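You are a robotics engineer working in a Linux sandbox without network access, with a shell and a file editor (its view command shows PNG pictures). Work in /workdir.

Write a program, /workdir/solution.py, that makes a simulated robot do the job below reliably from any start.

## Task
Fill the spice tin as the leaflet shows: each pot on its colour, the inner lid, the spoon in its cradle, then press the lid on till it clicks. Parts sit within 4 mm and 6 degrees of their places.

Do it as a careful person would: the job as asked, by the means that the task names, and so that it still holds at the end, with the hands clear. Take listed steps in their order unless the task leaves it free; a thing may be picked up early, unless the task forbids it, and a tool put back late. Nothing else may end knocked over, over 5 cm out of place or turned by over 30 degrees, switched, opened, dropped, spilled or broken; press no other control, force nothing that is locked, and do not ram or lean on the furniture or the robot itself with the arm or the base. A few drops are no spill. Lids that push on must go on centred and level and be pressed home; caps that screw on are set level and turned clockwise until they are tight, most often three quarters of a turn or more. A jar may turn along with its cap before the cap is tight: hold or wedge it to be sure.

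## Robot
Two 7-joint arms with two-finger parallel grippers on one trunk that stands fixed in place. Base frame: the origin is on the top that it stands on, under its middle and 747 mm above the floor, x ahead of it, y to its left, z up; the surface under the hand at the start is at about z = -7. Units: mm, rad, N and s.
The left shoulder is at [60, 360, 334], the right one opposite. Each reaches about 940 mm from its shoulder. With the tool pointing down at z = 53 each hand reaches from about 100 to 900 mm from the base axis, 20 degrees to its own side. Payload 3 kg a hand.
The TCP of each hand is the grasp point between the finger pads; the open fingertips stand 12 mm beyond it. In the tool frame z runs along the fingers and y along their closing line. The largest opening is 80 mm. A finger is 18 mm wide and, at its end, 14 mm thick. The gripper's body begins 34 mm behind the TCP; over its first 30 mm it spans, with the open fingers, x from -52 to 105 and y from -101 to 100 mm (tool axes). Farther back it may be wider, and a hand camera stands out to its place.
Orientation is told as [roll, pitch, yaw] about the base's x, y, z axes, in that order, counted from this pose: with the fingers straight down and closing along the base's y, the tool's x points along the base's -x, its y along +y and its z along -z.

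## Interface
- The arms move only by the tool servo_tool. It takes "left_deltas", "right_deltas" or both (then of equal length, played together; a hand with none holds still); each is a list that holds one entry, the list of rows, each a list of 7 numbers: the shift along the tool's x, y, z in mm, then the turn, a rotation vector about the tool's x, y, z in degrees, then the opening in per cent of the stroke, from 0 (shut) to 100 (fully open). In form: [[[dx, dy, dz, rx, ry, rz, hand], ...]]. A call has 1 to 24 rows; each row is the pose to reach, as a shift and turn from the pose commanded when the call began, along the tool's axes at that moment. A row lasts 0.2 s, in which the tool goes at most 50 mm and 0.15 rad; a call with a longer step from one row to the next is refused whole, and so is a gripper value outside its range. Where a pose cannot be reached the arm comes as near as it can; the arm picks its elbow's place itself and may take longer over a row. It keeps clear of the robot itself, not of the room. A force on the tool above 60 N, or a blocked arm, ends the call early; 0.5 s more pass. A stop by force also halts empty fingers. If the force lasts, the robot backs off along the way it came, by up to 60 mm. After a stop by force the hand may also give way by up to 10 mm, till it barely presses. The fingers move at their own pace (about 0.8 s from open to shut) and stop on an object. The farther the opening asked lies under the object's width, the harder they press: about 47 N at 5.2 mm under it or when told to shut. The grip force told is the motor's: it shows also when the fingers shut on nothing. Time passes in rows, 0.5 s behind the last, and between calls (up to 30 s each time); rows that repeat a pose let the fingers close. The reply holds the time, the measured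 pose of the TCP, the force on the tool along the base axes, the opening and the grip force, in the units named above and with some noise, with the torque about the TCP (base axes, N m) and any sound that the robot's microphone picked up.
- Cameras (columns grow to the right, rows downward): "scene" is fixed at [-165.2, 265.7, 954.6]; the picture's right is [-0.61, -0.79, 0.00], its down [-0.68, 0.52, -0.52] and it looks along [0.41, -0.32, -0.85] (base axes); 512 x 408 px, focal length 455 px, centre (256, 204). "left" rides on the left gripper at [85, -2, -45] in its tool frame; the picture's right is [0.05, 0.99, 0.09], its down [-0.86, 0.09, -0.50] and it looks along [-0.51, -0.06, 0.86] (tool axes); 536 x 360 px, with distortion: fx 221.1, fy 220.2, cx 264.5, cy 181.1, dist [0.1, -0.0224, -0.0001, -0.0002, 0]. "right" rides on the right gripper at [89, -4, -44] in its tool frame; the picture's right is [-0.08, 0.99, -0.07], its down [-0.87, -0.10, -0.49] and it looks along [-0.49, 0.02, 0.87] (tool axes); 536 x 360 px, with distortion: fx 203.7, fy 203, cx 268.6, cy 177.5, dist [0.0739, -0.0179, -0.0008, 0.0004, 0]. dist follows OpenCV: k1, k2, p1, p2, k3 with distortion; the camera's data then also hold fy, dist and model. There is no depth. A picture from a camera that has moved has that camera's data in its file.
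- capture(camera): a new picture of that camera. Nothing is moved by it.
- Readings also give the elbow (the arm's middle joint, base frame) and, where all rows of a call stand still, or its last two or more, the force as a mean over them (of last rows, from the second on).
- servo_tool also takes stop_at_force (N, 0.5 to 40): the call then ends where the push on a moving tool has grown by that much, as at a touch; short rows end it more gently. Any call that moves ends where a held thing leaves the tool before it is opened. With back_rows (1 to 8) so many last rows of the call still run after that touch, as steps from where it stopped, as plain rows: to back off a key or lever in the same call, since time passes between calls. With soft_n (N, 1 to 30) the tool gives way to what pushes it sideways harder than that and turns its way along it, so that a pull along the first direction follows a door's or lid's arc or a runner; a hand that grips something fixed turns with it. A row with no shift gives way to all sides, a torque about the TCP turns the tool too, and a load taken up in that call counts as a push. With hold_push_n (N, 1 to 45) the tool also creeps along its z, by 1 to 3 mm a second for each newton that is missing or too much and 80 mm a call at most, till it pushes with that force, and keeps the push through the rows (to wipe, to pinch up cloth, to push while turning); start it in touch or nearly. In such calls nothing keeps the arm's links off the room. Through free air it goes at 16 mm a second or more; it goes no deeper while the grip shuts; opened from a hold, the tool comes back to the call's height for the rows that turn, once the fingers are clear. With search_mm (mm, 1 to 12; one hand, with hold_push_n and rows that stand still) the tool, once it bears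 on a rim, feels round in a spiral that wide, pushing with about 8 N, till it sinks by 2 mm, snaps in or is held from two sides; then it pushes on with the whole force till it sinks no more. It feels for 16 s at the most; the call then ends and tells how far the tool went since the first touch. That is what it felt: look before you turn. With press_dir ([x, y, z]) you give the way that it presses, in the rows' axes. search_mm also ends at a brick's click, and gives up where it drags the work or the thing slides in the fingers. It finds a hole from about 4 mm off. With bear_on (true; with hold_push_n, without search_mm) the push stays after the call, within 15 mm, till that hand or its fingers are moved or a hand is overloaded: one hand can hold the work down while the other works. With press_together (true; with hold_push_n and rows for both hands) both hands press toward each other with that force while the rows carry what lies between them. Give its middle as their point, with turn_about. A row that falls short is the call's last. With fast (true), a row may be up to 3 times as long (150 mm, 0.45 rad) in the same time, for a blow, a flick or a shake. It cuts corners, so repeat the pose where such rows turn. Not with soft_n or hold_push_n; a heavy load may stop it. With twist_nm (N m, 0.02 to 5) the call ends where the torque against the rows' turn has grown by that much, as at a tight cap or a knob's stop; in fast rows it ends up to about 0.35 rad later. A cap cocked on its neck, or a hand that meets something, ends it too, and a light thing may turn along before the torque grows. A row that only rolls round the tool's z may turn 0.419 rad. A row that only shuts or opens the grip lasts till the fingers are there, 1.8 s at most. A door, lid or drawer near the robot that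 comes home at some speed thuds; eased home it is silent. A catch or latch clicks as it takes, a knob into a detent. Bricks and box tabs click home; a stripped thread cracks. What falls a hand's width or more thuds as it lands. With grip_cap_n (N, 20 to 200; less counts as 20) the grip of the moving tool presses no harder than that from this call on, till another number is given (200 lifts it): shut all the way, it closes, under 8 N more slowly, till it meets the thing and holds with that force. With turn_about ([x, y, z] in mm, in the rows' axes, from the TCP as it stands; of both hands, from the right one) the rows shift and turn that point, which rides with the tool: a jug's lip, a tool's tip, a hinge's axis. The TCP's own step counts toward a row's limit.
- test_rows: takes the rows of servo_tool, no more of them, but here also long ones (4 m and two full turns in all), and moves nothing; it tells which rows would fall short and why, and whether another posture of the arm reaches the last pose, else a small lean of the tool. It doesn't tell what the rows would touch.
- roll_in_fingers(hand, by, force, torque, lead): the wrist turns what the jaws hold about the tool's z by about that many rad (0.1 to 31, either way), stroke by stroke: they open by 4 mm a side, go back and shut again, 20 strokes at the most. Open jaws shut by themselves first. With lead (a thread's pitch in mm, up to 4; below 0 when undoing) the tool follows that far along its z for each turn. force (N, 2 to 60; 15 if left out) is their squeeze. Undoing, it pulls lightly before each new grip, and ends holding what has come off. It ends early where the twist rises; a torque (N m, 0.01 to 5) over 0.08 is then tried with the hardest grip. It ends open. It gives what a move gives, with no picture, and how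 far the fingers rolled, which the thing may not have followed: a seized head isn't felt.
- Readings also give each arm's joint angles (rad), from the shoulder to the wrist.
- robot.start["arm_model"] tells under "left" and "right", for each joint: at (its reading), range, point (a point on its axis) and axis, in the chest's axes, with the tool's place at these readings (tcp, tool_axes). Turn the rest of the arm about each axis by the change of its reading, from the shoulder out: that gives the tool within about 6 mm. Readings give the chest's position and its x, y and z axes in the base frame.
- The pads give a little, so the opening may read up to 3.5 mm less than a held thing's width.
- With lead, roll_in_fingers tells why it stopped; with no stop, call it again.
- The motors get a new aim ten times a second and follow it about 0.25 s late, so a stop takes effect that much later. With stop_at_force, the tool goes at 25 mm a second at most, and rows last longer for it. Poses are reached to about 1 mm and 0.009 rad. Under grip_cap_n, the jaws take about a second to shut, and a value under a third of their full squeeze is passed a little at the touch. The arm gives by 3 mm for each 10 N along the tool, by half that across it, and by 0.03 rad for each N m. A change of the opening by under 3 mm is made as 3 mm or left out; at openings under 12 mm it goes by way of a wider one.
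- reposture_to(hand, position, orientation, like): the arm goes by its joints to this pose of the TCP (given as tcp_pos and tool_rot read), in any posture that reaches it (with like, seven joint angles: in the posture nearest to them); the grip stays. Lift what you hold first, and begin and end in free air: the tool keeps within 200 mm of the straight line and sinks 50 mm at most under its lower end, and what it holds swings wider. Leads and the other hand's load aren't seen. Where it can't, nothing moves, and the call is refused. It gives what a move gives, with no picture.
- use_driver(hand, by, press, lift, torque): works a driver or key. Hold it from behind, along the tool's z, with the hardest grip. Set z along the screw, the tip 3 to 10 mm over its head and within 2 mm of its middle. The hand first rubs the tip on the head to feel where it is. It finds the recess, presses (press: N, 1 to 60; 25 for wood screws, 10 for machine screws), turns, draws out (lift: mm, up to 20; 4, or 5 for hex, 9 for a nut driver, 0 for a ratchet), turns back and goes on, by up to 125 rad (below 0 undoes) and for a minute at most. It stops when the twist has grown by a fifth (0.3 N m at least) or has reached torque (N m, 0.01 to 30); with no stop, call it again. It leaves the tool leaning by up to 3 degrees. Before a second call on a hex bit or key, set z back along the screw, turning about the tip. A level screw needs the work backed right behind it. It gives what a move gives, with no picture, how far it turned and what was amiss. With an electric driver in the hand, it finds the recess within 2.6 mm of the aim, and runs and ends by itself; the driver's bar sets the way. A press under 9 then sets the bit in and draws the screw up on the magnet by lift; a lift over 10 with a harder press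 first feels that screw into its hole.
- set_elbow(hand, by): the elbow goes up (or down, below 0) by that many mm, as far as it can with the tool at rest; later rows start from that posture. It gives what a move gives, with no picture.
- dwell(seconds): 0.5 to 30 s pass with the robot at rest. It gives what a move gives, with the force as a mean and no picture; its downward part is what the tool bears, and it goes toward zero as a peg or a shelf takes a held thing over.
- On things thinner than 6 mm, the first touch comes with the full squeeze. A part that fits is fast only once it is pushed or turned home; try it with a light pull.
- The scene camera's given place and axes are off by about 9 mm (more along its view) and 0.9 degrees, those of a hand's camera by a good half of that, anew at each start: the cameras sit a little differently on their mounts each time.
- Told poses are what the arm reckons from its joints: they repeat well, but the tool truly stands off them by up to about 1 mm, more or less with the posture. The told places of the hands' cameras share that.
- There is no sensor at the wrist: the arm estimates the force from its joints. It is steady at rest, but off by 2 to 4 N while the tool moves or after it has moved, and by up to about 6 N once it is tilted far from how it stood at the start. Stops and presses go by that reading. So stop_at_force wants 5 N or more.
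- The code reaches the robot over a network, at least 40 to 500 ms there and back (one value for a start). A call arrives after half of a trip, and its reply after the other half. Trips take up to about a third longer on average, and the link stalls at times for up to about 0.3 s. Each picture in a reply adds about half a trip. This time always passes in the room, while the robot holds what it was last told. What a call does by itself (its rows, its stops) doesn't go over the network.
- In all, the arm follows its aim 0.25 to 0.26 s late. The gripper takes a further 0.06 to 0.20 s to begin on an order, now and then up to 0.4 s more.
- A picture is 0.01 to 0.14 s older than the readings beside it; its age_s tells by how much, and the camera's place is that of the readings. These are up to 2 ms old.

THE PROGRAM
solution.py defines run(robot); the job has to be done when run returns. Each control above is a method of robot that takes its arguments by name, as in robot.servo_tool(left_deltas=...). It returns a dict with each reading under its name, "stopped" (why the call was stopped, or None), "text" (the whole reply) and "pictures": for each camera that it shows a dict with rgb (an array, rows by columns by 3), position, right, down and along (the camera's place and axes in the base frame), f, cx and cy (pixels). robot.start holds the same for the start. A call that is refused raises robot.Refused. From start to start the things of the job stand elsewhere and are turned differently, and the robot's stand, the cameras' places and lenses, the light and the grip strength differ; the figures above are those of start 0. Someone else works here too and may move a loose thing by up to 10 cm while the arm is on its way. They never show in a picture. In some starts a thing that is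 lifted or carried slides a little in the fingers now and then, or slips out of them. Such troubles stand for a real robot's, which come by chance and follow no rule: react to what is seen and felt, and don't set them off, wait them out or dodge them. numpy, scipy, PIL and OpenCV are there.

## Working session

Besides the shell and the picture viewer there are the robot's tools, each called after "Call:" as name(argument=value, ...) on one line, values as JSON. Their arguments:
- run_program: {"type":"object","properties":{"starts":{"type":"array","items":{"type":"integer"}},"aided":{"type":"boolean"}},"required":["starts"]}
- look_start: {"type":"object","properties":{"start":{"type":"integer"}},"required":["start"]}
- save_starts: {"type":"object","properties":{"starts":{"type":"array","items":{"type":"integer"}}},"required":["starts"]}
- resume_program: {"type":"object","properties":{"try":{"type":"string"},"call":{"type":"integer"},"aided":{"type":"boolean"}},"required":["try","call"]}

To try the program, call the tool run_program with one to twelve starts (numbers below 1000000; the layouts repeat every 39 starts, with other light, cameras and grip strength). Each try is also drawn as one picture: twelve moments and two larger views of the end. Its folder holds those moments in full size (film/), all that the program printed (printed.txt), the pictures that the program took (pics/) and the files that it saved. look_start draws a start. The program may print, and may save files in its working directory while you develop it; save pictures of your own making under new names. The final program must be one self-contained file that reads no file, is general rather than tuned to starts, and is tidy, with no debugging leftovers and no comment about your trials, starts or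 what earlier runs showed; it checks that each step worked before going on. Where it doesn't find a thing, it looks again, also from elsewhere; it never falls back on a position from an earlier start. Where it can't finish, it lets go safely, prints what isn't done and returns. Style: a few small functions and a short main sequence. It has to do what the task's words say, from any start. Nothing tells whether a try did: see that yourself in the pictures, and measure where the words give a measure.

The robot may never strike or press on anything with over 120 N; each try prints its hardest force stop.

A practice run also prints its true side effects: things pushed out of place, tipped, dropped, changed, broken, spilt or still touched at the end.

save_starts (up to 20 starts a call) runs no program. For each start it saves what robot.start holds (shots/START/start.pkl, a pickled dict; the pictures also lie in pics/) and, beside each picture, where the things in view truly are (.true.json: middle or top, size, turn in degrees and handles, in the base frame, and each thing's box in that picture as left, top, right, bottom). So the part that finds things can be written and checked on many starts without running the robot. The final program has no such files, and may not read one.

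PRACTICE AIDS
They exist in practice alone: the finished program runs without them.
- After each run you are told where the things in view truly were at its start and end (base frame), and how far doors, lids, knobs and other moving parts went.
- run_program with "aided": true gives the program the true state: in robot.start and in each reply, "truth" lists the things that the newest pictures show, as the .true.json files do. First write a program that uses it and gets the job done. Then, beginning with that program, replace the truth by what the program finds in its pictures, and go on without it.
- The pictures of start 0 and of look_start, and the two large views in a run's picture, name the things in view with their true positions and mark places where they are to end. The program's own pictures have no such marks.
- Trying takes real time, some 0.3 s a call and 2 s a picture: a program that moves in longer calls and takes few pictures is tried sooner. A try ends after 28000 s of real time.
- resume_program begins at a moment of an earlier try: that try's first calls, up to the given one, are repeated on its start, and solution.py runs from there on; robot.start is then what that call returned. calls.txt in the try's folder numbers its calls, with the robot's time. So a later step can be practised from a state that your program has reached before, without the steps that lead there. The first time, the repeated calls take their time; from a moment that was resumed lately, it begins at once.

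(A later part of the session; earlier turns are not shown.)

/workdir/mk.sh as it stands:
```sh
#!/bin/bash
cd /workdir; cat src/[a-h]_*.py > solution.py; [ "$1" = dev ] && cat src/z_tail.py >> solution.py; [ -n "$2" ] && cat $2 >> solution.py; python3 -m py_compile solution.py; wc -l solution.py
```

Call:
run_program(starts=[1036,1037,1038,1064,1068,1041,1045,1048,1049,1053,1057,1074], aided=false)

```text
start 1036: the program ran to its end; ended at 570 s after 389 calls; force stops 0; side effects: none; picture: runs/040_start1036/film.png
truly, at the start (base frame, mm): yellow spice pot middle [356.0, 173.0, 36.0], turned -90.0 degrees; red spice pot middle [440.0, 203.0, 36.0], turned -175.0 degrees; green spice pot middle [424.0, 382.0, 25.0], turned -48.0 degrees; black spice pot middle [219.0, 320.0, 36.0], turned -36.0 degrees; blue spice pot middle [248.0, 144.0, 36.0], turned -46.0 degrees; orange spice pot middle [349.0, 294.0, 36.0], turned 37.0 degrees; purple spice pot middle [318.0, 395.0, 25.0], turned 105.0 degrees; flat inner lid middle [370.0, -224.0, 20.0], turned -179.0 degrees; brass spice spoon middle [219.0, -200.0, 21.0], turned -91.0 degrees; spice tin lid middle [238.0, -479.0, 29.0], turned 5.0 degrees; leaflet middle [614.0, -85.0, 132.0], turned -91.0 degrees; steel spice tin middle [302.0, -6.0, 46.0], turned -91.0 degrees; white prep board middle [329.0, -81.0, 9.0], turned -91.0 degrees
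truly, at the end (base frame, mm): flat inner lid middle [303.0, -7.0, 76.0], turned -92.0 degrees; brass spice spoon middle [259.0, -5.0, 77.0], turned -92.0 degrees; spice tin lid middle [302.0, -7.0, 92.0], turned 79.0 degrees; steel spice tin middle [302.0, -7.0, 46.0], turned -91.0 degrees; white prep board middle [329.0, -81.0, 9.0], turned -91.0 degrees; leaflet middle [614.0, -85.0, 132.0], turned -91.0 degrees; white spoon middle [552.0, 900.0, 9.0], turned -89.0 degrees; wooden tasting tray middle [563.0, 907.0, 9.0], turned -104.0 degrees; blue ramekin middle [636.0, 927.0, 24.0], turned -91.0 degrees
Mishap with the spoon: the left arm finds no way: it found no way there; nothing moved.
Done: the tin is filled and its lid has clicked home.

start 1037: the program ran to its end; ended at 577 s after 429 calls; force stops 0; side effects: none; picture: runs/040_start1037/film.png
truly, at the start (base frame, mm): yellow spice pot middle [374.0, 296.0, 32.0], turned 52.0 degrees; red spice pot middle [101.0, 230.0, 32.0], turned -29.0 degrees; green spice pot middle [219.0, 127.0, 32.0], turned -147.0 degrees; black spice pot middle [259.0, 309.0, 26.0], turned 71.0 degrees; blue spice pot middle [335.0, 149.0, 32.0], turned -57.0 degrees; orange spice pot middle [200.0, 251.0, 32.0], turned 70.0 degrees; purple spice pot middle [408.0, 30.0, 32.0], turned 129.0 degrees; flat inner lid middle [378.0, -258.0, 15.0], turned -121.0 degrees; brass spice spoon middle [200.0, -255.0, 17.0], turned -84.0 degrees; spice tin lid middle [271.0, -553.0, 26.0], turned 163.0 degrees; leaflet middle [573.0, -116.0, 128.0], turned -86.0 degrees; white prep board middle [294.0, -123.0, 4.0], turned -84.0 degrees; steel spice tin middle [259.0, -52.0, 41.0], turned -84.0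 degrees
truly, at the end (base frame, mm): flat inner lid middle [259.0, -51.0, 72.0], turned -84.0 degrees; brass spice spoon middle [215.0, -55.0, 72.0], turned -85.0 degrees; spice tin lid middle [258.0, -52.0, 87.0], turned -134.0 degrees; steel spice tin middle [258.0, -52.0, 41.0], turned -84.0 degrees; white prep board middle [294.0, -123.0, 4.0], turned -84.0 degrees; leaflet middle [573.0, -116.0, 128.0], turned -86.0 degrees; wooden tasting tray middle [407.0, 868.0, 5.0], turned -84.0 degrees; blue ramekin middle [489.0, 917.0, 22.0], turned -84.0 degrees
Mishap with the purple pot: the left arm stopped: stopped in row 4 (left hand): the held thing left the tool; the commanded pose is now the measured one.
Mishap with the red pot: the right arm stopped: stopped in row 2 (right hand): the arm was blocked (arm near the robot's body); the commanded pose is now the measured one.
Done: the tin is filled and its lid has clicked home.

start 1038: the program ran to its end; ended at 491 s after 356 calls; force stops 0; side effects: none; picture: runs/040_start1038/film.png
truly, at the start (base frame, mm): yellow spice pot middle [428.0, 699.0, 18.0], turned -122.0 degrees; red spice pot middle [482.0, 584.0, 29.0], turned 19.0 degrees; green spice pot middle [177.0, 597.0, 29.0], turned 6.0 degrees; black spice pot middle [483.0, 451.0, 29.0], turned 63.0 degrees; blue spice pot middle [384.0, 572.0, 29.0], turned -177.0 degrees; orange spice pot middle [188.0, 483.0, 29.0], turned 170.0 degrees; purple spice pot middle [479.0, 326.0, 29.0], turned 120.0 degrees; flat inner lid middle [431.0, 118.0, 13.0], turned 69.0 degrees; brass spice spoon middle [249.0, 99.0, 15.0], turned -88.0 degrees; spice tin lid middle [300.0, -173.0, 25.0], turned -178.0 degrees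; leaflet middle [640.0, 241.0, 126.0], turned -88.0 degrees; white prep board middle [355.0, 229.0, 2.0], turned -88.0 degrees; steel spice tin middle [323.0, 306.0, 39.0], turned -88.0 degrees
truly, at the end (base frame, mm): spice tin lid middle [322.0, 306.0, 85.0], turned -162.0 degrees; steel spice tin middle [322.0, 306.0, 39.0], turned -88.0 degrees; white prep board middle [355.0, 229.0, 2.0], turned -88.0 degrees; green t-shirt middle [447.0, -433.0, -5.0], its own corners (two of the hem, then the upper outer ends) [[305.0, -643.0, -5.0], [606.0, -631.0, -4.0], [673.0, -322.0, -4.0], [213.0, -341.0, -4.0]], the middle of its top edge [440.0, -253.0, -5.0], 100% lying open; leaflet middle [640.0, 241.0, 126.0], turned -88.0 degrees
Done: the tin is filled and its lid has clicked home.

start 1064: the program ran to its end; ended at 573 s after 409 calls; force stops 0; side effects: none; picture: runs/040_start1064/film.png
truly, at the start (base frame, mm): yellow spice pot middle [486.0, 67.0, 36.0], turned 33.0 degrees; red spice pot middle [501.0, -73.0, 36.0], turned 39.0 degrees; green spice pot middle [334.0, 300.0, 24.0], turned 64.0 degrees; black spice pot middle [279.0, 161.0, 36.0], turned 60.0 degrees; blue spice pot middle [331.0, 203.0, 36.0], turned 148.0 degrees; orange spice pot middle [277.0, 58.0, 36.0], turned -116.0 degrees; purple spice pot middle [446.0, 271.0, 24.0], turned -90.0 degrees; flat inner lid middle [415.0, -306.0, 19.0], turned 6.0 degrees; brass spice spoon middle [224.0, -286.0, 20.0], turned -93.0 degrees; spice tin lid middle [229.0, -564.0, 29.0], turned 159.0 degrees; leaflet middle [628.0, -167.0, 131.0], turned -93.0 degrees; steel spice tin middle [316.0, -91.0, 46.0], turned -93.0 degrees; white prep board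 middle [342.0, -168.0, 7.0], turned -93.0 degrees
truly, at the end (base frame, mm): flat inner lid middle [317.0, -92.0, 78.0], turned -94.0 degrees; brass spice spoon middle [269.0, -89.0, 79.0], turned -93.0 degrees; spice tin lid middle [316.0, -93.0, 95.0], turned -138.0 degrees; steel spice tin middle [316.0, -93.0, 46.0], turned -93.0 degrees; white prep board middle [342.0, -168.0, 7.0], turned -93.0 degrees; leaflet middle [628.0, -167.0, 131.0], turned -93.0 degrees
Mishap with the spoon: the left arm finds no way: it found no way there; nothing moved.
Done: the tin is filled and its lid has clicked home.

start 1068: the program ran to its end; ended at 532 s after 356 calls; force stops 0; side effects: none; picture: runs/040_start1068/film.png
truly, at the start (base frame, mm): yellow spice pot middle [313.0, 680.0, 30.0], turned -57.0 degrees; red spice pot middle [454.0, 524.0, 36.0], turned -167.0 degrees; green spice pot middle [443.0, 378.0, 36.0], turned 171.0 degrees; black spice pot middle [400.0, 716.0, 25.0], turned 39.0 degrees; blue spice pot middle [269.0, 466.0, 36.0], turned 22.0 degrees; orange spice pot middle [229.0, 600.0, 36.0], turned -87.0 degrees; purple spice pot middle [335.0, 490.0, 36.0], turned -173.0 degrees; flat inner lid middle [430.0, 138.0, 19.0], turned -171.0 degrees; brass spice spoon middle [227.0, 121.0, 20.0], turned -88.0 degrees; spice tin lid middle [211.0, -103.0, 29.0], turned -44.0 degrees; leaflet middle [620.0, 240.0, 131.0], turned -87.0 degrees; white prep board middle [335.0, 246.0, 7.0], turned -88.0 degrees; steel spice tin middle [302.0, 319.0, 47.0], turned -88.0 degrees
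truly, at the end (base frame, mm): spice tin lid middle [302.0, 319.0, 97.0], turned -15.0 degrees; white prep board middle [335.0, 246.0, 7.0], turned -88.0 degrees; green t-shirt middle [426.0, -416.0, 0.0], its own corners (two of the hem, then the upper outer ends) [[284.0, -627.0, 0.0], [585.0, -615.0, 1.0], [652.0, -305.0, 1.0], [192.0, -324.0, 1.0]], the middle of its top edge [419.0, -236.0, 0.0], 100% lying open; leaflet middle [620.0, 240.0, 131.0], turned -87.0 degrees
Done: the tin is filled and its lid has clicked home.

start 1041: the program ran to its end; ended at 549 s after 387 calls; force stops 0; side effects: none; picture: runs/040_start1041/film.png
truly, at the start (base frame, mm): yellow spice pot middle [236.0, 731.0, 34.0], turned -42.0 degrees; red spice pot middle [411.0, 572.0, 34.0], turned 106.0 degrees; green spice pot middle [449.0, 658.0, 34.0], turned 114.0 degrees; black spice pot middle [319.0, 817.0, 23.0], turned 178.0 degrees; blue spice pot middle [228.0, 611.0, 34.0], turned 103.0 degrees; orange spice pot middle [439.0, 755.0, 34.0], turned 120.0 degrees; purple spice pot middle [352.0, 687.0, 34.0], turned 80.0 degrees; flat inner lid middle [418.0, 227.0, 16.0], turned 73.0 degrees; brass spice spoon middle [222.0, 221.0, 17.0], turned -91.0 degrees; spice tin lid middle [238.0, -32.0, 28.0], turned 26.0 degrees; steel spice tin middle [306.0, 429.0, 45.0], turned -91.0 degrees; leaflet middle [620.0, 346.0, 128.0], turned -91.0 degrees; white prep board middle [335.0, 349.0, 4.0], turned -91.0 degrees
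truly, at the end (base frame, mm): spice tin lid middle [306.0, 429.0, 97.0], turned 87.0 degrees; steel spice tin middle [306.0, 429.0, 45.0], turned -91.0 degrees; white prep board middle [335.0, 349.0, 4.0], turned -91.0 degrees; green t-shirt middle [394.0, -317.0, -2.0], its own corners (two of the hem, then the upper outer ends) [[241.0, -520.0, -3.0], [542.0, -523.0, -2.0], [625.0, -218.0, -2.0], [164.0, -213.0, -2.0]], the middle of its top edge [395.0, -136.0, -3.0], 100% lying open; leaflet middle [620.0, 346.0, 128.0], turned -91.0 degrees
Done: the tin is filled and its lid has clicked home.

start 1045: the program ran to its end; ended at 654 s after 410 calls; force stops 0; side effects: none; picture: runs/040_start1045/film.png
truly, at the start (base frame, mm): yellow spice pot middle [443.0, 632.0, 30.0], turned 37.0 degrees; red spice pot middle [254.0, 515.0, 36.0], turned -168.0 degrees; green spice pot middle [397.0, 491.0, 36.0], turned 95.0 degrees; black spice pot middle [330.0, 643.0, 24.0], turned -165.0 degrees; blue spice pot middle [464.0, 264.0, 36.0], turned -37.0 degrees; purple spice pot middle [309.0, 398.0, 36.0], turned -160.0 degrees; flat inner lid middle [392.0, 72.0, 19.0], turned -177.0 degrees; brass spice spoon middle [239.0, 56.0, 21.0], turned -86.0 degrees; spice tin lid middle [170.0, -114.0, 29.0], turned -175.0 degrees; steel spice tin middle [306.0, 260.0, 46.0], turned -86.0 degrees; leaflet middle [622.0, 203.0, 131.0], turned -86.0 degrees; white prep board middle [338.0, 186.0, 8.0], turned -86.0 degrees
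truly, at the end (base frame, mm): spice tin lid middle [306.0, 260.0, 93.0], turned -167.0 degrees; steel spice tin middle [306.0, 260.0, 46.0], turned -86.0 degrees; white prep board middle [338.0, 186.0, 8.0], turned -86.0 degrees; green t-shirt middle [444.0, -474.0, 1.0], its own corners (two of the hem, then the upper outer ends) [[306.0, -688.0, 0.0], [607.0, -669.0, 1.0], [668.0, -359.0, 2.0], [208.0, -387.0, 2.0]], the middle of its top edge [433.0, -294.0, 0.0], 100% lying open; leaflet middle [622.0, 203.0, 131.0], turned -86.0 degrees
Mishap with the black pot: the left arm stopped: stopped in row 5 (left hand): the held thing left the tool; the commanded pose is now the measured one.
Done: the tin is filled and its lid has clicked home.

start 1048: the program ran to its end; ended at 753 s after 509 calls; force stops 0; side effects: none; picture: runs/040_start1048/film.png
truly, at the start (base frame, mm): yellow spice pot middle [361.0, 738.0, 20.0], turned -2.0 degrees; red spice pot middle [395.0, 508.0, 32.0], turned -58.0 degrees; green spice pot middle [429.0, 587.0, 32.0], turned -162.0 degrees; black spice pot middle [237.0, 670.0, 32.0], turned 25.0 degrees; blue spice pot middle [543.0, 712.0, 20.0], turned -119.0 degrees; orange spice pot middle [342.0, 633.0, 32.0], turned 173.0 degrees; purple spice pot middle [244.0, 548.0, 32.0], turned -96.0 degrees; flat inner lid middle [439.0, 123.0, 15.0], turned -130.0 degrees; brass spice spoon middle [260.0, 143.0, 16.0], turned -92.0 degrees; spice tin lid middle [249.0, -120.0, 24.0], turned -37.0 degrees; leaflet middle [668.0, 259.0, 126.0], turned -92.0 degrees; white prep board middle [376.0, 264.0, 3.0], turned -92.0 degrees; steel spice tin middle [350.0, 342.0, 43.0], turned -92.0 degrees
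truly, at the end (base frame, mm): spice tin lid middle [350.0, 341.0, 92.0], turned 4.0 degrees; steel spice tin middle [350.0, 341.0, 43.0], turned -92.0 degrees; white prep board middle [376.0, 264.0, 3.0], turned -92.0 degrees; green t-shirt middle [417.0, -403.0, -4.0], its own corners (two of the hem, then the upper outer ends) [[259.0, -602.0, -5.0], [560.0, -613.0, -4.0], [651.0, -310.0, -4.0], [190.0, -294.0, -4.0]], the middle of its top edge [423.0, -223.0, -5.0], 100% lying open; leaflet middle [668.0, 259.0, 126.0], turned -92.0 degrees
Mishap with the green pot: the green pot doesn't go in.
Mishap with the blue pot: the left arm stopped: stopped in row 8 (left hand): the held thing left the tool; the commanded pose is now the measured one.
Mishap with the black pot: the left arm stopped: stopped in row 1 (left hand): the held thing left the tool; the commanded pose is now the measured one.
Done: the tin is filled and its lid has clicked home.

start 1049: the program ran to its end; ended at 721 s after 412 calls; force stops 0; side effects: none; picture: runs/040_start1049/film.png
truly, at the start (base frame, mm): yellow spice pot middle [429.0, 369.0, 34.0], turned -5.0 degrees; red spice pot middle [135.0, 506.0, 29.0], turned 70.0 degrees; green spice pot middle [329.0, 748.0, 23.0], turned 133.0 degrees; black spice pot middle [293.0, 612.0, 34.0], turned -57.0 degrees; blue spice pot middle [175.0, 651.0, 34.0], turned 174.0 degrees; orange spice pot middle [358.0, 543.0, 34.0], turned -36.0 degrees; purple spice pot middle [439.0, 630.0, 34.0], turned -146.0 degrees; flat inner lid middle [398.0, 135.0, 18.0], turned -168.0 degrees; brass spice spoon middle [217.0, 150.0, 19.0], turned 104.0 degrees; spice tin lid middle [211.0, -100.0, 27.0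], turned 109.0 degrees; leaflet middle [609.0, 294.0, 130.0], turned -87.0 degrees; steel spice tin middle [295.0, 349.0, 44.0], turned -89.0 degrees; white prep board middle [325.0, 274.0, 7.0], turned -89.0 degrees
truly, at the end (base frame, mm): spice tin lid middle [294.0, 350.0, 90.0], turned 122.0 degrees; steel spice tin middle [294.0, 350.0, 44.0], turned -89.0 degrees; white prep board middle [325.0, 274.0, 7.0], turned -89.0 degrees; green t-shirt middle [403.0, -390.0, 0.0], its own corners (two of the hem, then the upper outer ends) [[256.0, -597.0, -1.0], [557.0, -591.0, 0.0], [631.0, -284.0, 1.0], [171.0, -293.0, 1.0]], the middle of its top edge [399.0, -209.0, -1.0], 100% lying open; leaflet middle [609.0, 294.0, 130.0], turned -87.0 degrees
Done: the tin is filled and its lid has clicked home.

start 1053: the program ran to its end; ended at 512 s after 364 calls; force stops 0; side effects: none; picture: runs/040_start1053/film.png
truly, at the start (base frame, mm): yellow spice pot middle [266.0, 57.0, 33.0], turned -82.0 degrees; red spice pot middle [343.0, 222.0, 33.0], turned 108.0 degrees; green spice pot middle [206.0, 200.0, 33.0], turned -145.0 degrees; black spice pot middle [373.0, 127.0, 33.0], turned 120.0 degrees; blue spice pot middle [491.0, 21.0, 33.0], turned -176.0 degrees; orange spice pot middle [469.0, 185.0, 33.0], turned 12.0 degrees; purple spice pot middle [372.0, 312.0, 22.0], turned 144.0 degrees; flat inner lid middle [421.0, -303.0, 14.0], turned 163.0 degrees; brass spice spoon middle [260.0, -284.0, 16.0], turned -88.0 degrees; spice tin lid middle [268.0, -535.0, 25.0], turned 90.0 degrees; leaflet middle [654.0, -156.0, 126.0], turned -88.0 degrees; white prep board middle [362.0, -157.0, 2.0], turned -88.0 degrees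; steel spice tin middle [331.0, -82.0, 44.0], turned -88.0 degrees
truly, at the end (base frame, mm): yellow spice pot middle [392.0, -115.0, 37.0], turned -80.0 degrees; red spice pot middle [389.0, -46.0, 37.0], turned 34.0 degrees; orange spice pot middle [334.0, -151.0, 37.0], turned -28.0 degrees; purple spice pot middle [331.0, -82.0, 37.0], turned 139.0 degrees; flat inner lid middle [332.0, -83.0, 79.0], turned -87.0 degrees; brass spice spoon middle [280.0, -85.0, 80.0], turned -86.0 degrees; spice tin lid middle [331.0, -82.0, 97.0], turned 137.0 degrees; steel spice tin middle [331.0, -82.0, 44.0], turned -88.0 degrees; white prep board middle [362.0, -157.0, 2.0], turned -88.0 degrees; wooden tasting tray middle [520.0, 845.0, 4.0], turned -91.0 degrees; leaflet middle [654.0, -156.0, 126.0], turned -88.0 degrees
Done: the tin is filled and its lid has clicked home.

start 1057: the program ran to its end; ended at 689 s after 487 calls; force stops 0; side effects: none; picture: runs/040_start1057/film.png
truly, at the start (base frame, mm): yellow spice pot middle [346.0, 306.0, 20.0], turned 33.0 degrees; red spice pot middle [209.0, 146.0, 31.0], turned -100.0 degrees; green spice pot middle [450.0, 294.0, 20.0], turned -6.0 degrees; black spice pot middle [294.0, 197.0, 31.0], turned 114.0 degrees; blue spice pot middle [527.0, 176.0, 31.0], turned 56.0 degrees; orange spice pot middle [343.0, 131.0, 31.0], turned 105.0 degrees; purple spice pot middle [401.0, 202.0, 31.0], turned -11.0 degrees; flat inner lid middle [399.0, -309.0, 12.0], turned -47.0 degrees; brass spice spoon middle [210.0, -290.0, 13.0], turned -95.0 degrees; spice tin lid middle [189.0, -564.0, 23.0], turned -178.0 degrees; leaflet middle [619.0, -202.0, 124.0], turned -95.0 degrees
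truly, at the end (base frame, mm): flat inner lid middle [311.0, -97.0, 77.0], turned -96.0 degrees; brass spice spoon middle [259.0, -92.0, 78.0], turned -96.0 degrees; spice tin lid middle [311.0, -97.0, 95.0], turned -95.0 degrees; steel spice tin middle [311.0, -97.0, 42.0], turned -95.0 degrees; white prep board middle [335.0, -176.0, 0.0], turned -95.0 degrees; leaflet middle [619.0, -202.0, 124.0], turned -95.0 degrees; wooden tasting tray middle [646.0, 818.0, 0.0], turned -97.0 degrees; white spoon middle [635.0, 810.0, 0.0], turned -82.0 degrees
Mishap with the spoon: the left arm stopped: stopped in row 5 (left hand): the held thing left the tool; the commanded pose is now the measured one.
Mishap with the spoon: the left arm stopped: stopped in row 4 (left hand): the held thing left the tool; the commanded pose is now the measured one.
Mishap with the spoon: the left arm stopped: stopped in row 7 (left hand): the held thing left the tool; the commanded pose is now the measured one.
Mishap with the spoon: the way to the spoon has changed.
Done: the tin is filled and its lid has clicked home.

start 1074: the program ran to its end; ended at 554 s after 403 calls; force stops 0; side effects: none; picture: runs/040_start1074/film.png
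truly, at the start (base frame, mm): yellow spice pot middle [448.0, 299.0, 23.0], turned 166.0 degrees; red spice pot middle [170.0, 116.0, 35.0], turned -35.0 degrees; green spice pot middle [205.0, 227.0, 35.0], turned -98.0 degrees; black spice pot middle [366.0, 296.0, 23.0], turned 155.0 degrees; blue spice pot middle [453.0, 108.0, 35.0], turned 157.0 degrees; orange spice pot middle [412.0, 193.0, 35.0], turned -85.0 degrees; purple spice pot middle [330.0, 69.0, 35.0], turned -138.0 degrees; flat inner lid middle [402.0, -291.0, 17.0], turned -157.0 degrees; brass spice spoon middle [217.0, -290.0, 19.0], turned -91.0 degrees; leaflet middle [613.0, -109.0, 129.0], turned -88.0 degrees; white prep board middle [327.0, -168.0, 5.0], turned -91.0 degrees; steel spice tin middle [299.0, -92.0, 46.0], turned -91.0 degrees
truly, at the end (base frame, mm): flat inner lid middle [299.0, -92.0, 78.0], turned -91.0 degrees; brass spice spoon middle [250.0, -91.0, 79.0], turned -90.0 degrees; spice tin lid middle [299.0, -92.0, 96.0], turned -59.0 degrees; steel spice tin middle [299.0, -92.0, 46.0], turned -91.0 degrees; white prep board middle [327.0, -168.0, 5.0], turned -91.0 degrees; white spoon middle [538.0, 795.0, 6.0], turned -76.0 degrees; wooden tasting tray middle [548.0, 805.0, 6.0], turned -91.0 degrees; leaflet middle [613.0, -109.0, 129.0], turned -88.0 degrees; blue ramekin middle [634.0, 845.0, 22.0], turned -91.0 degrees
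Done: the tin is filled and its lid has clicked home.
```

```bash
cd /workdir; cat tmp/sheet.py; python3 tmp/sheet.py 040; ls runs/040_start1037 runs/040_start1037/film
```

```text
"""contact sheet: the layer checks (pots, spoon, lid) of each try, from the program's own pictures"""
import sys,glob,json,os,cv2,numpy as np
def shots(run):
    for f in sorted(glob.glob(run+'/pics/*.json'),key=lambda f:int(os.path.basename(f).split('_')[0])):
        if 'scene' in f or 'true' in f: continue
        d=json.load(open(f)); d['n']=int(os.path.basename(f).split('_')[0]); d['png']=f[:-4]+'png'; yield d
def meet(ds):
    A=np.zeros((3,3));b=np.zeros(3)
    for d in ds:
        u=np.array(d['along']);P=np.eye(3)-np.outer(u,u);A+=P;b+=P@d['position']
    return np.linalg.lstsq(A,b,rcond=None)[0]
def plan(d,c,z,half=125,px=250):
    g=np.linspace(half,-half,px); X,Y=np.meshgrid(g,g,indexing='ij')
    P=np.dstack([c[0]+X,c[1]+Y,np.full_like(X,z)])-d['position']
    R=np.array([d['right'],d['down'],d['along']]); K=np.array([[d['f'],0,d['cx']],[0,d['fy'],d['cy']],[0,0,1]])
    uv=cv2.projectPoints((P@R.T).reshape(-1,3),np.zeros(3),np.zeros(3),K,np.array(d['dist'],float))[0].reshape(px,px,2)
    return cv2.remap(cv2.imread(d['png']),uv.astype(np.float32),None,cv2.INTER_CUBIC)
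rows=[]
for run in sorted(glob.glob('runs/%s_*'%sys.argv[1])):
    S=list(shots(run)); last=S[-3:]
    c=np.mean([np.array(d['position'])+230*np.array(d['along']) for d in last],0)
    ok=[np.linalg.norm(np.array(d['position'])+230*np.array(d['along'])-c)<45 for d in S]
    T=[k for k in range(22,len(S)-2) if all(ok[k:k+3]) and not(k+3<len(S) and ok[k+3])]
    print(run,len(S),[S[k]['n'] for k in T])
    ims=[plan(S[k+1],c,c[2]+z) for k,z in zip(T[-3:],(10,25,40))]
    ims=[np.zeros((250,250,3),np.uint8)]*(3-len(ims))+ims
    im=np.hstack(ims); cv2.putText(im,run.split('start')[1],(2,14),0,0.5,(0,0,255),1); rows.append(im)
rows+=[0*rows[0]]*(len(rows)%2)
cv2.imwrite('tmp/sheet_%s.png'%sys.argv[1],np.vstack([np.hstack(rows[k:k+2]) for k in range(0,len(rows),2)]))
runs/040_start1036 85 [293, 379, 423]
runs/040_start1037 93 [346, 419, 463]
runs/040_start1038 78 [278, 348, 387]
runs/040_start1041 83 [277, 380, 420]
runs/040_start1045 90 [339, 407, 446]
runs/040_start1048 108 [228, 290, 441, 508, 547]
runs/040_start1049 88 [310, 411, 449]
runs/040_start1053 80 [287, 355, 395]
runs/040_start1057 107 [285, 478, 522]
runs/040_start1064 89 [283, 398, 442]
runs/040_start1068 78 [279, 348, 387]
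runs/040_start1074 85 [284, 389, 435]
runs/040_start1037:
calls.txt
film
film.png
pics
printed.txt
solution.py

runs/040_start1037/film:
00_0s.png
01_24s.png
02_49s.png
03_74s.png
04_125s.png
05_160s.png
06_193s.png
07_247s.png
08_310s.png
09_385s.png
10_478s.png
11_577s.png
```

View /workdir/tmp/sheet_040.png

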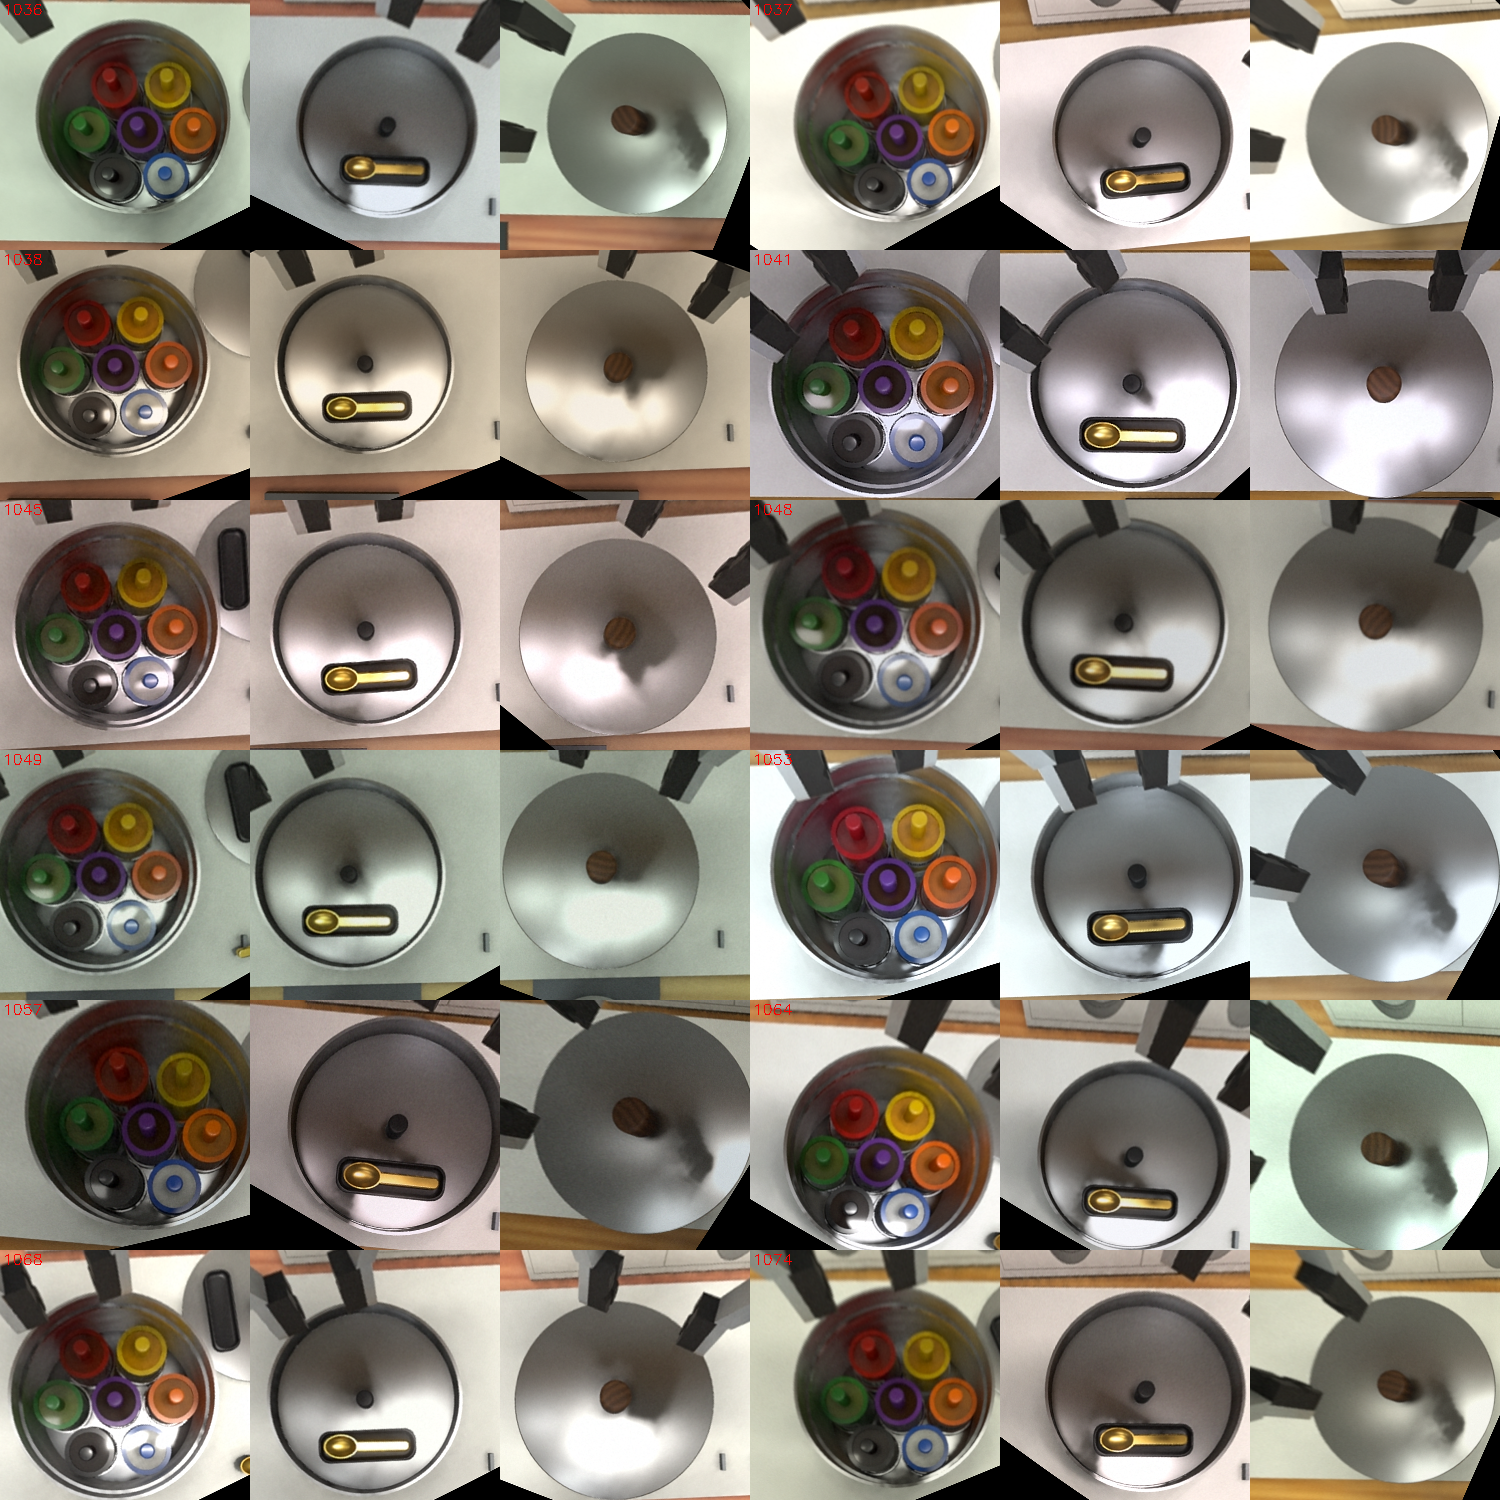

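View /workdir/runs/040_start1037/film.png

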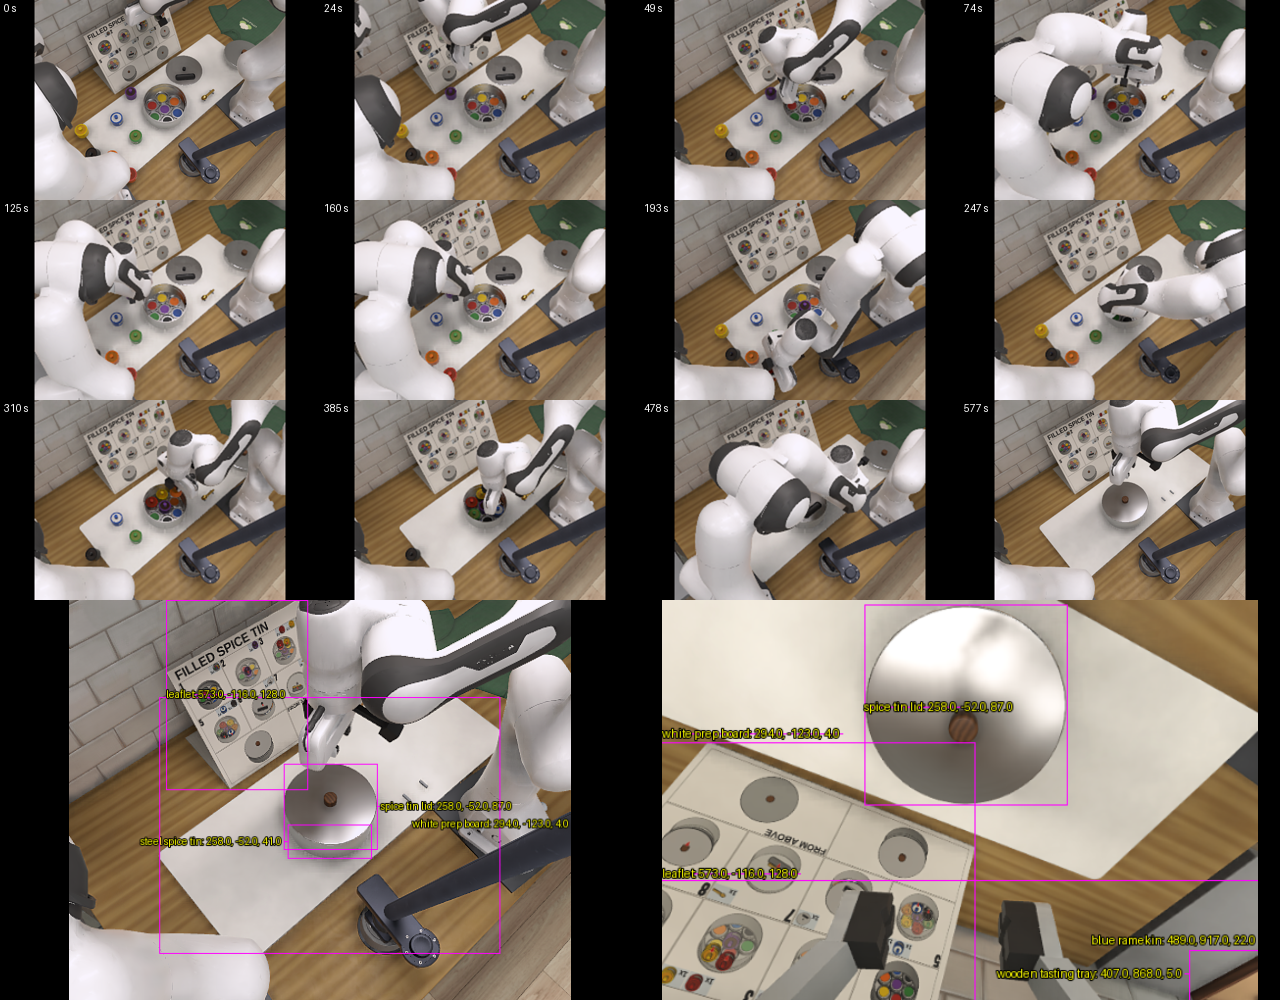

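```bash
cd /workdir && ./mk.sh dev && grep -n -i "refus\|repos" runs/040_start1036/calls.txt | tail -12
```

```text
1414 solution.py
3:3 3.0 s reposture_to
15:15 15.4 s reposture_to
16:16 17.1 s reposture_to
26:26 34.0 s reposture_to
47:47 65.4 s reposture_to
48:48 68.9 s reposture_to
225:225 342.7 s reposture_to
226:226 345.9 s reposture_to
293:293 435.6 s reposture_to
296:296 440.7 s reposture_to
344:344 508.6 s reposture_to
345:345 511.4 s reposture_to
```

Call:
run_program(starts=[1036,1037,1048,1064], aided=true)

```text
start 1036: the program ran to its end; ended at 574 s after 400 calls; force stops 0; side effects: none; picture: runs/041_start1036/film.png
truly, at the start (base frame, mm): yellow spice pot middle [356.0, 173.0, 36.0], turned -90.0 degrees; red spice pot middle [440.0, 203.0, 36.0], turned -175.0 degrees; green spice pot middle [424.0, 382.0, 25.0], turned -48.0 degrees; black spice pot middle [219.0, 320.0, 36.0], turned -36.0 degrees; blue spice pot middle [248.0, 144.0, 36.0], turned -46.0 degrees; orange spice pot middle [349.0, 294.0, 36.0], turned 37.0 degrees; purple spice pot middle [318.0, 395.0, 25.0], turned 105.0 degrees; flat inner lid middle [370.0, -224.0, 20.0], turned -179.0 degrees; brass spice spoon middle [219.0, -200.0, 21.0], turned -91.0 degrees; spice tin lid middle [238.0, -479.0, 29.0], turned 5.0 degrees; leaflet middle [614.0, -85.0, 132.0], turned -91.0 degrees; steel spice tin middle [302.0, -6.0, 46.0], turned -91.0 degrees; white prep board middle [329.0, -81.0, 9.0], turned -91.0 degrees
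truly, at the end (base frame, mm): flat inner lid middle [303.0, -8.0, 76.0], turned -91.0 degrees; brass spice spoon middle [258.0, -6.0, 77.0], turned -91.0 degrees; spice tin lid middle [302.0, -7.0, 92.0], turned 65.0 degrees; steel spice tin middle [302.0, -7.0, 46.0], turned -91.0 degrees; white prep board middle [330.0, -81.0, 9.0], turned -91.0 degrees; leaflet middle [614.0, -85.0, 132.0], turned -91.0 degrees; white spoon middle [552.0, 900.0, 9.0], turned -89.0 degrees; wooden tasting tray middle [563.0, 907.0, 9.0], turned -104.0 degrees; blue ramekin middle [636.0, 927.0, 24.0], turned -91.0 degrees
Mishap with the yellow pot: the way to the yellow pot has changed.
Done: the tin is filled and its lid has clicked home.

start 1037: the program ran to its end; ended at 602 s after 466 calls; force stops 0; side effects: none; picture: runs/041_start1037/film.png
truly, at the start (base frame, mm): yellow spice pot middle [374.0, 296.0, 32.0], turned 52.0 degrees; red spice pot middle [101.0, 230.0, 32.0], turned -29.0 degrees; green spice pot middle [219.0, 127.0, 32.0], turned -147.0 degrees; black spice pot middle [259.0, 309.0, 26.0], turned 71.0 degrees; blue spice pot middle [335.0, 149.0, 32.0], turned -57.0 degrees; orange spice pot middle [200.0, 251.0, 32.0], turned 70.0 degrees; purple spice pot middle [408.0, 30.0, 32.0], turned 129.0 degrees; flat inner lid middle [378.0, -258.0, 15.0], turned -121.0 degrees; brass spice spoon middle [200.0, -255.0, 17.0], turned -84.0 degrees; spice tin lid middle [271.0, -553.0, 26.0], turned 163.0 degrees; leaflet middle [573.0, -116.0, 128.0], turned -86.0 degrees; white prep board middle [294.0, -123.0, 4.0], turned -84.0 degrees; steel spice tin middle [259.0, -52.0, 41.0], turned -84.0 degrees
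truly, at the end (base frame, mm): flat inner lid middle [259.0, -52.0, 72.0], turned -84.0 degrees; brass spice spoon middle [215.0, -57.0, 72.0], turned -84.0 degrees; spice tin lid middle [259.0, -52.0, 87.0], turned -122.0 degrees; steel spice tin middle [259.0, -52.0, 41.0], turned -84.0 degrees; white prep board middle [294.0, -123.0, 4.0], turned -84.0 degrees; leaflet middle [573.0, -116.0, 128.0], turned -86.0 degrees; wooden tasting tray middle [407.0, 868.0, 5.0], turned -84.0 degrees; blue ramekin middle [489.0, 917.0, 22.0], turned -84.0 degrees
Mishap with the purple pot: the way to the purple pot has changed.
Mishap with the black pot: the right arm stopped: stopped in row 4 (right hand): the held thing left the tool; the commanded pose is now the measured one.
Done: the tin is filled and its lid has clicked home.

start 1048: the program ran to its end; ended at 1651 s after 1029 calls; force stops 0; side effects: none; picture: runs/041_start1048/film.png
truly, at the start (base frame, mm): yellow spice pot middle [361.0, 738.0, 20.0], turned -2.0 degrees; red spice pot middle [395.0, 508.0, 32.0], turned -58.0 degrees; green spice pot middle [429.0, 587.0, 32.0], turned -162.0 degrees; black spice pot middle [237.0, 670.0, 32.0], turned 25.0 degrees; blue spice pot middle [543.0, 712.0, 20.0], turned -119.0 degrees; orange spice pot middle [342.0, 633.0, 32.0], turned 173.0 degrees; purple spice pot middle [244.0, 548.0, 32.0], turned -96.0 degrees; flat inner lid middle [439.0, 123.0, 15.0], turned -130.0 degrees; brass spice spoon middle [260.0, 143.0, 16.0], turned -92.0 degrees; spice tin lid middle [249.0, -120.0, 24.0], turned -37.0 degrees; leaflet middle [668.0, 259.0, 126.0], turned -92.0 degrees; white prep board middle [376.0, 264.0, 3.0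], turned -92.0 degrees; steel spice tin middle [350.0, 342.0, 43.0], turned -92.0 degrees
truly, at the end (base frame, mm): spice tin lid middle [351.0, 340.0, 92.0], turned 5.0 degrees; steel spice tin middle [351.0, 340.0, 43.0], turned -93.0 degrees; white prep board middle [376.0, 264.0, 3.0], turned -92.0 degrees; green t-shirt middle [417.0, -403.0, -4.0], its own corners (two of the hem, then the upper outer ends) [[259.0, -602.0, -5.0], [560.0, -613.0, -4.0], [651.0, -310.0, -4.0], [190.0, -294.0, -4.0]], the middle of its top edge [423.0, -223.0, -5.0], 100% lying open; leaflet middle [668.0, 259.0, 126.0], turned -92.0 degrees
Mishap with the green pot: the green pot doesn't go in.
Mishap with the green pot: the green pot doesn't go in.
Mishap with the green pot: the green pot doesn't go in.
Mishap with the green pot: the left arm stopped: stopped in row 4 (left hand): the held thing left the tool; the commanded pose is now the measured one.
Mishap with the green pot: the green pot doesn't go in.
Mishap with the green pot: the left arm stopped: stopped in row 8 (left hand): the held thing left the tool; the commanded pose is now the measured one.
Mishap with the green pot: the green pot doesn't go in.
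Mishap with the green pot: the green pot doesn't go in.
Mishap with the green pot: the green pot doesn't go in.
Mishap with the spoon: the left arm stopped: stopped in row 4 (left hand): the held thing left the tool; the commanded pose is now the measured one.
Mishap with the lid: the left arm stopped: stopped in row 4 (left hand): the held thing left the tool; the commanded pose is now the measured one.
Done: the tin is filled and its lid has clicked home.

start 1064: the program ran to its end; ended at 531 s after 402 calls; force stops 0; side effects: none; picture: runs/041_start1064/film.png
truly, at the start (base frame, mm): yellow spice pot middle [486.0, 67.0, 36.0], turned 33.0 degrees; red spice pot middle [501.0, -73.0, 36.0], turned 39.0 degrees; green spice pot middle [334.0, 300.0, 24.0], turned 64.0 degrees; black spice pot middle [279.0, 161.0, 36.0], turned 60.0 degrees; blue spice pot middle [331.0, 203.0, 36.0], turned 148.0 degrees; orange spice pot middle [277.0, 58.0, 36.0], turned -116.0 degrees; purple spice pot middle [446.0, 271.0, 24.0], turned -90.0 degrees; flat inner lid middle [415.0, -306.0, 19.0], turned 6.0 degrees; brass spice spoon middle [224.0, -286.0, 20.0], turned -93.0 degrees; spice tin lid middle [229.0, -564.0, 29.0], turned 159.0 degrees; leaflet middle [628.0, -167.0, 131.0], turned -93.0 degrees; steel spice tin middle [316.0, -91.0, 46.0], turned -93.0 degrees; white prep board middle [342.0, -168.0, 7.0], turned -93.0 degrees
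truly, at the end (base frame, mm): flat inner lid middle [317.0, -91.0, 78.0], turned -94.0 degrees; brass spice spoon middle [271.0, -88.0, 79.0], turned -94.0 degrees; spice tin lid middle [316.0, -91.0, 95.0], turned -143.0 degrees; steel spice tin middle [316.0, -91.0, 46.0], turned -93.0 degrees; white prep board middle [342.0, -168.0, 7.0], turned -93.0 degrees; leaflet middle [628.0, -167.0, 131.0], turned -93.0 degrees
Mishap with the lid: the right arm stopped: stopped in row 4 (right hand): the held thing left the tool; the commanded pose is now the measured one.
Done: the tin is filled and its lid has clicked home.
```

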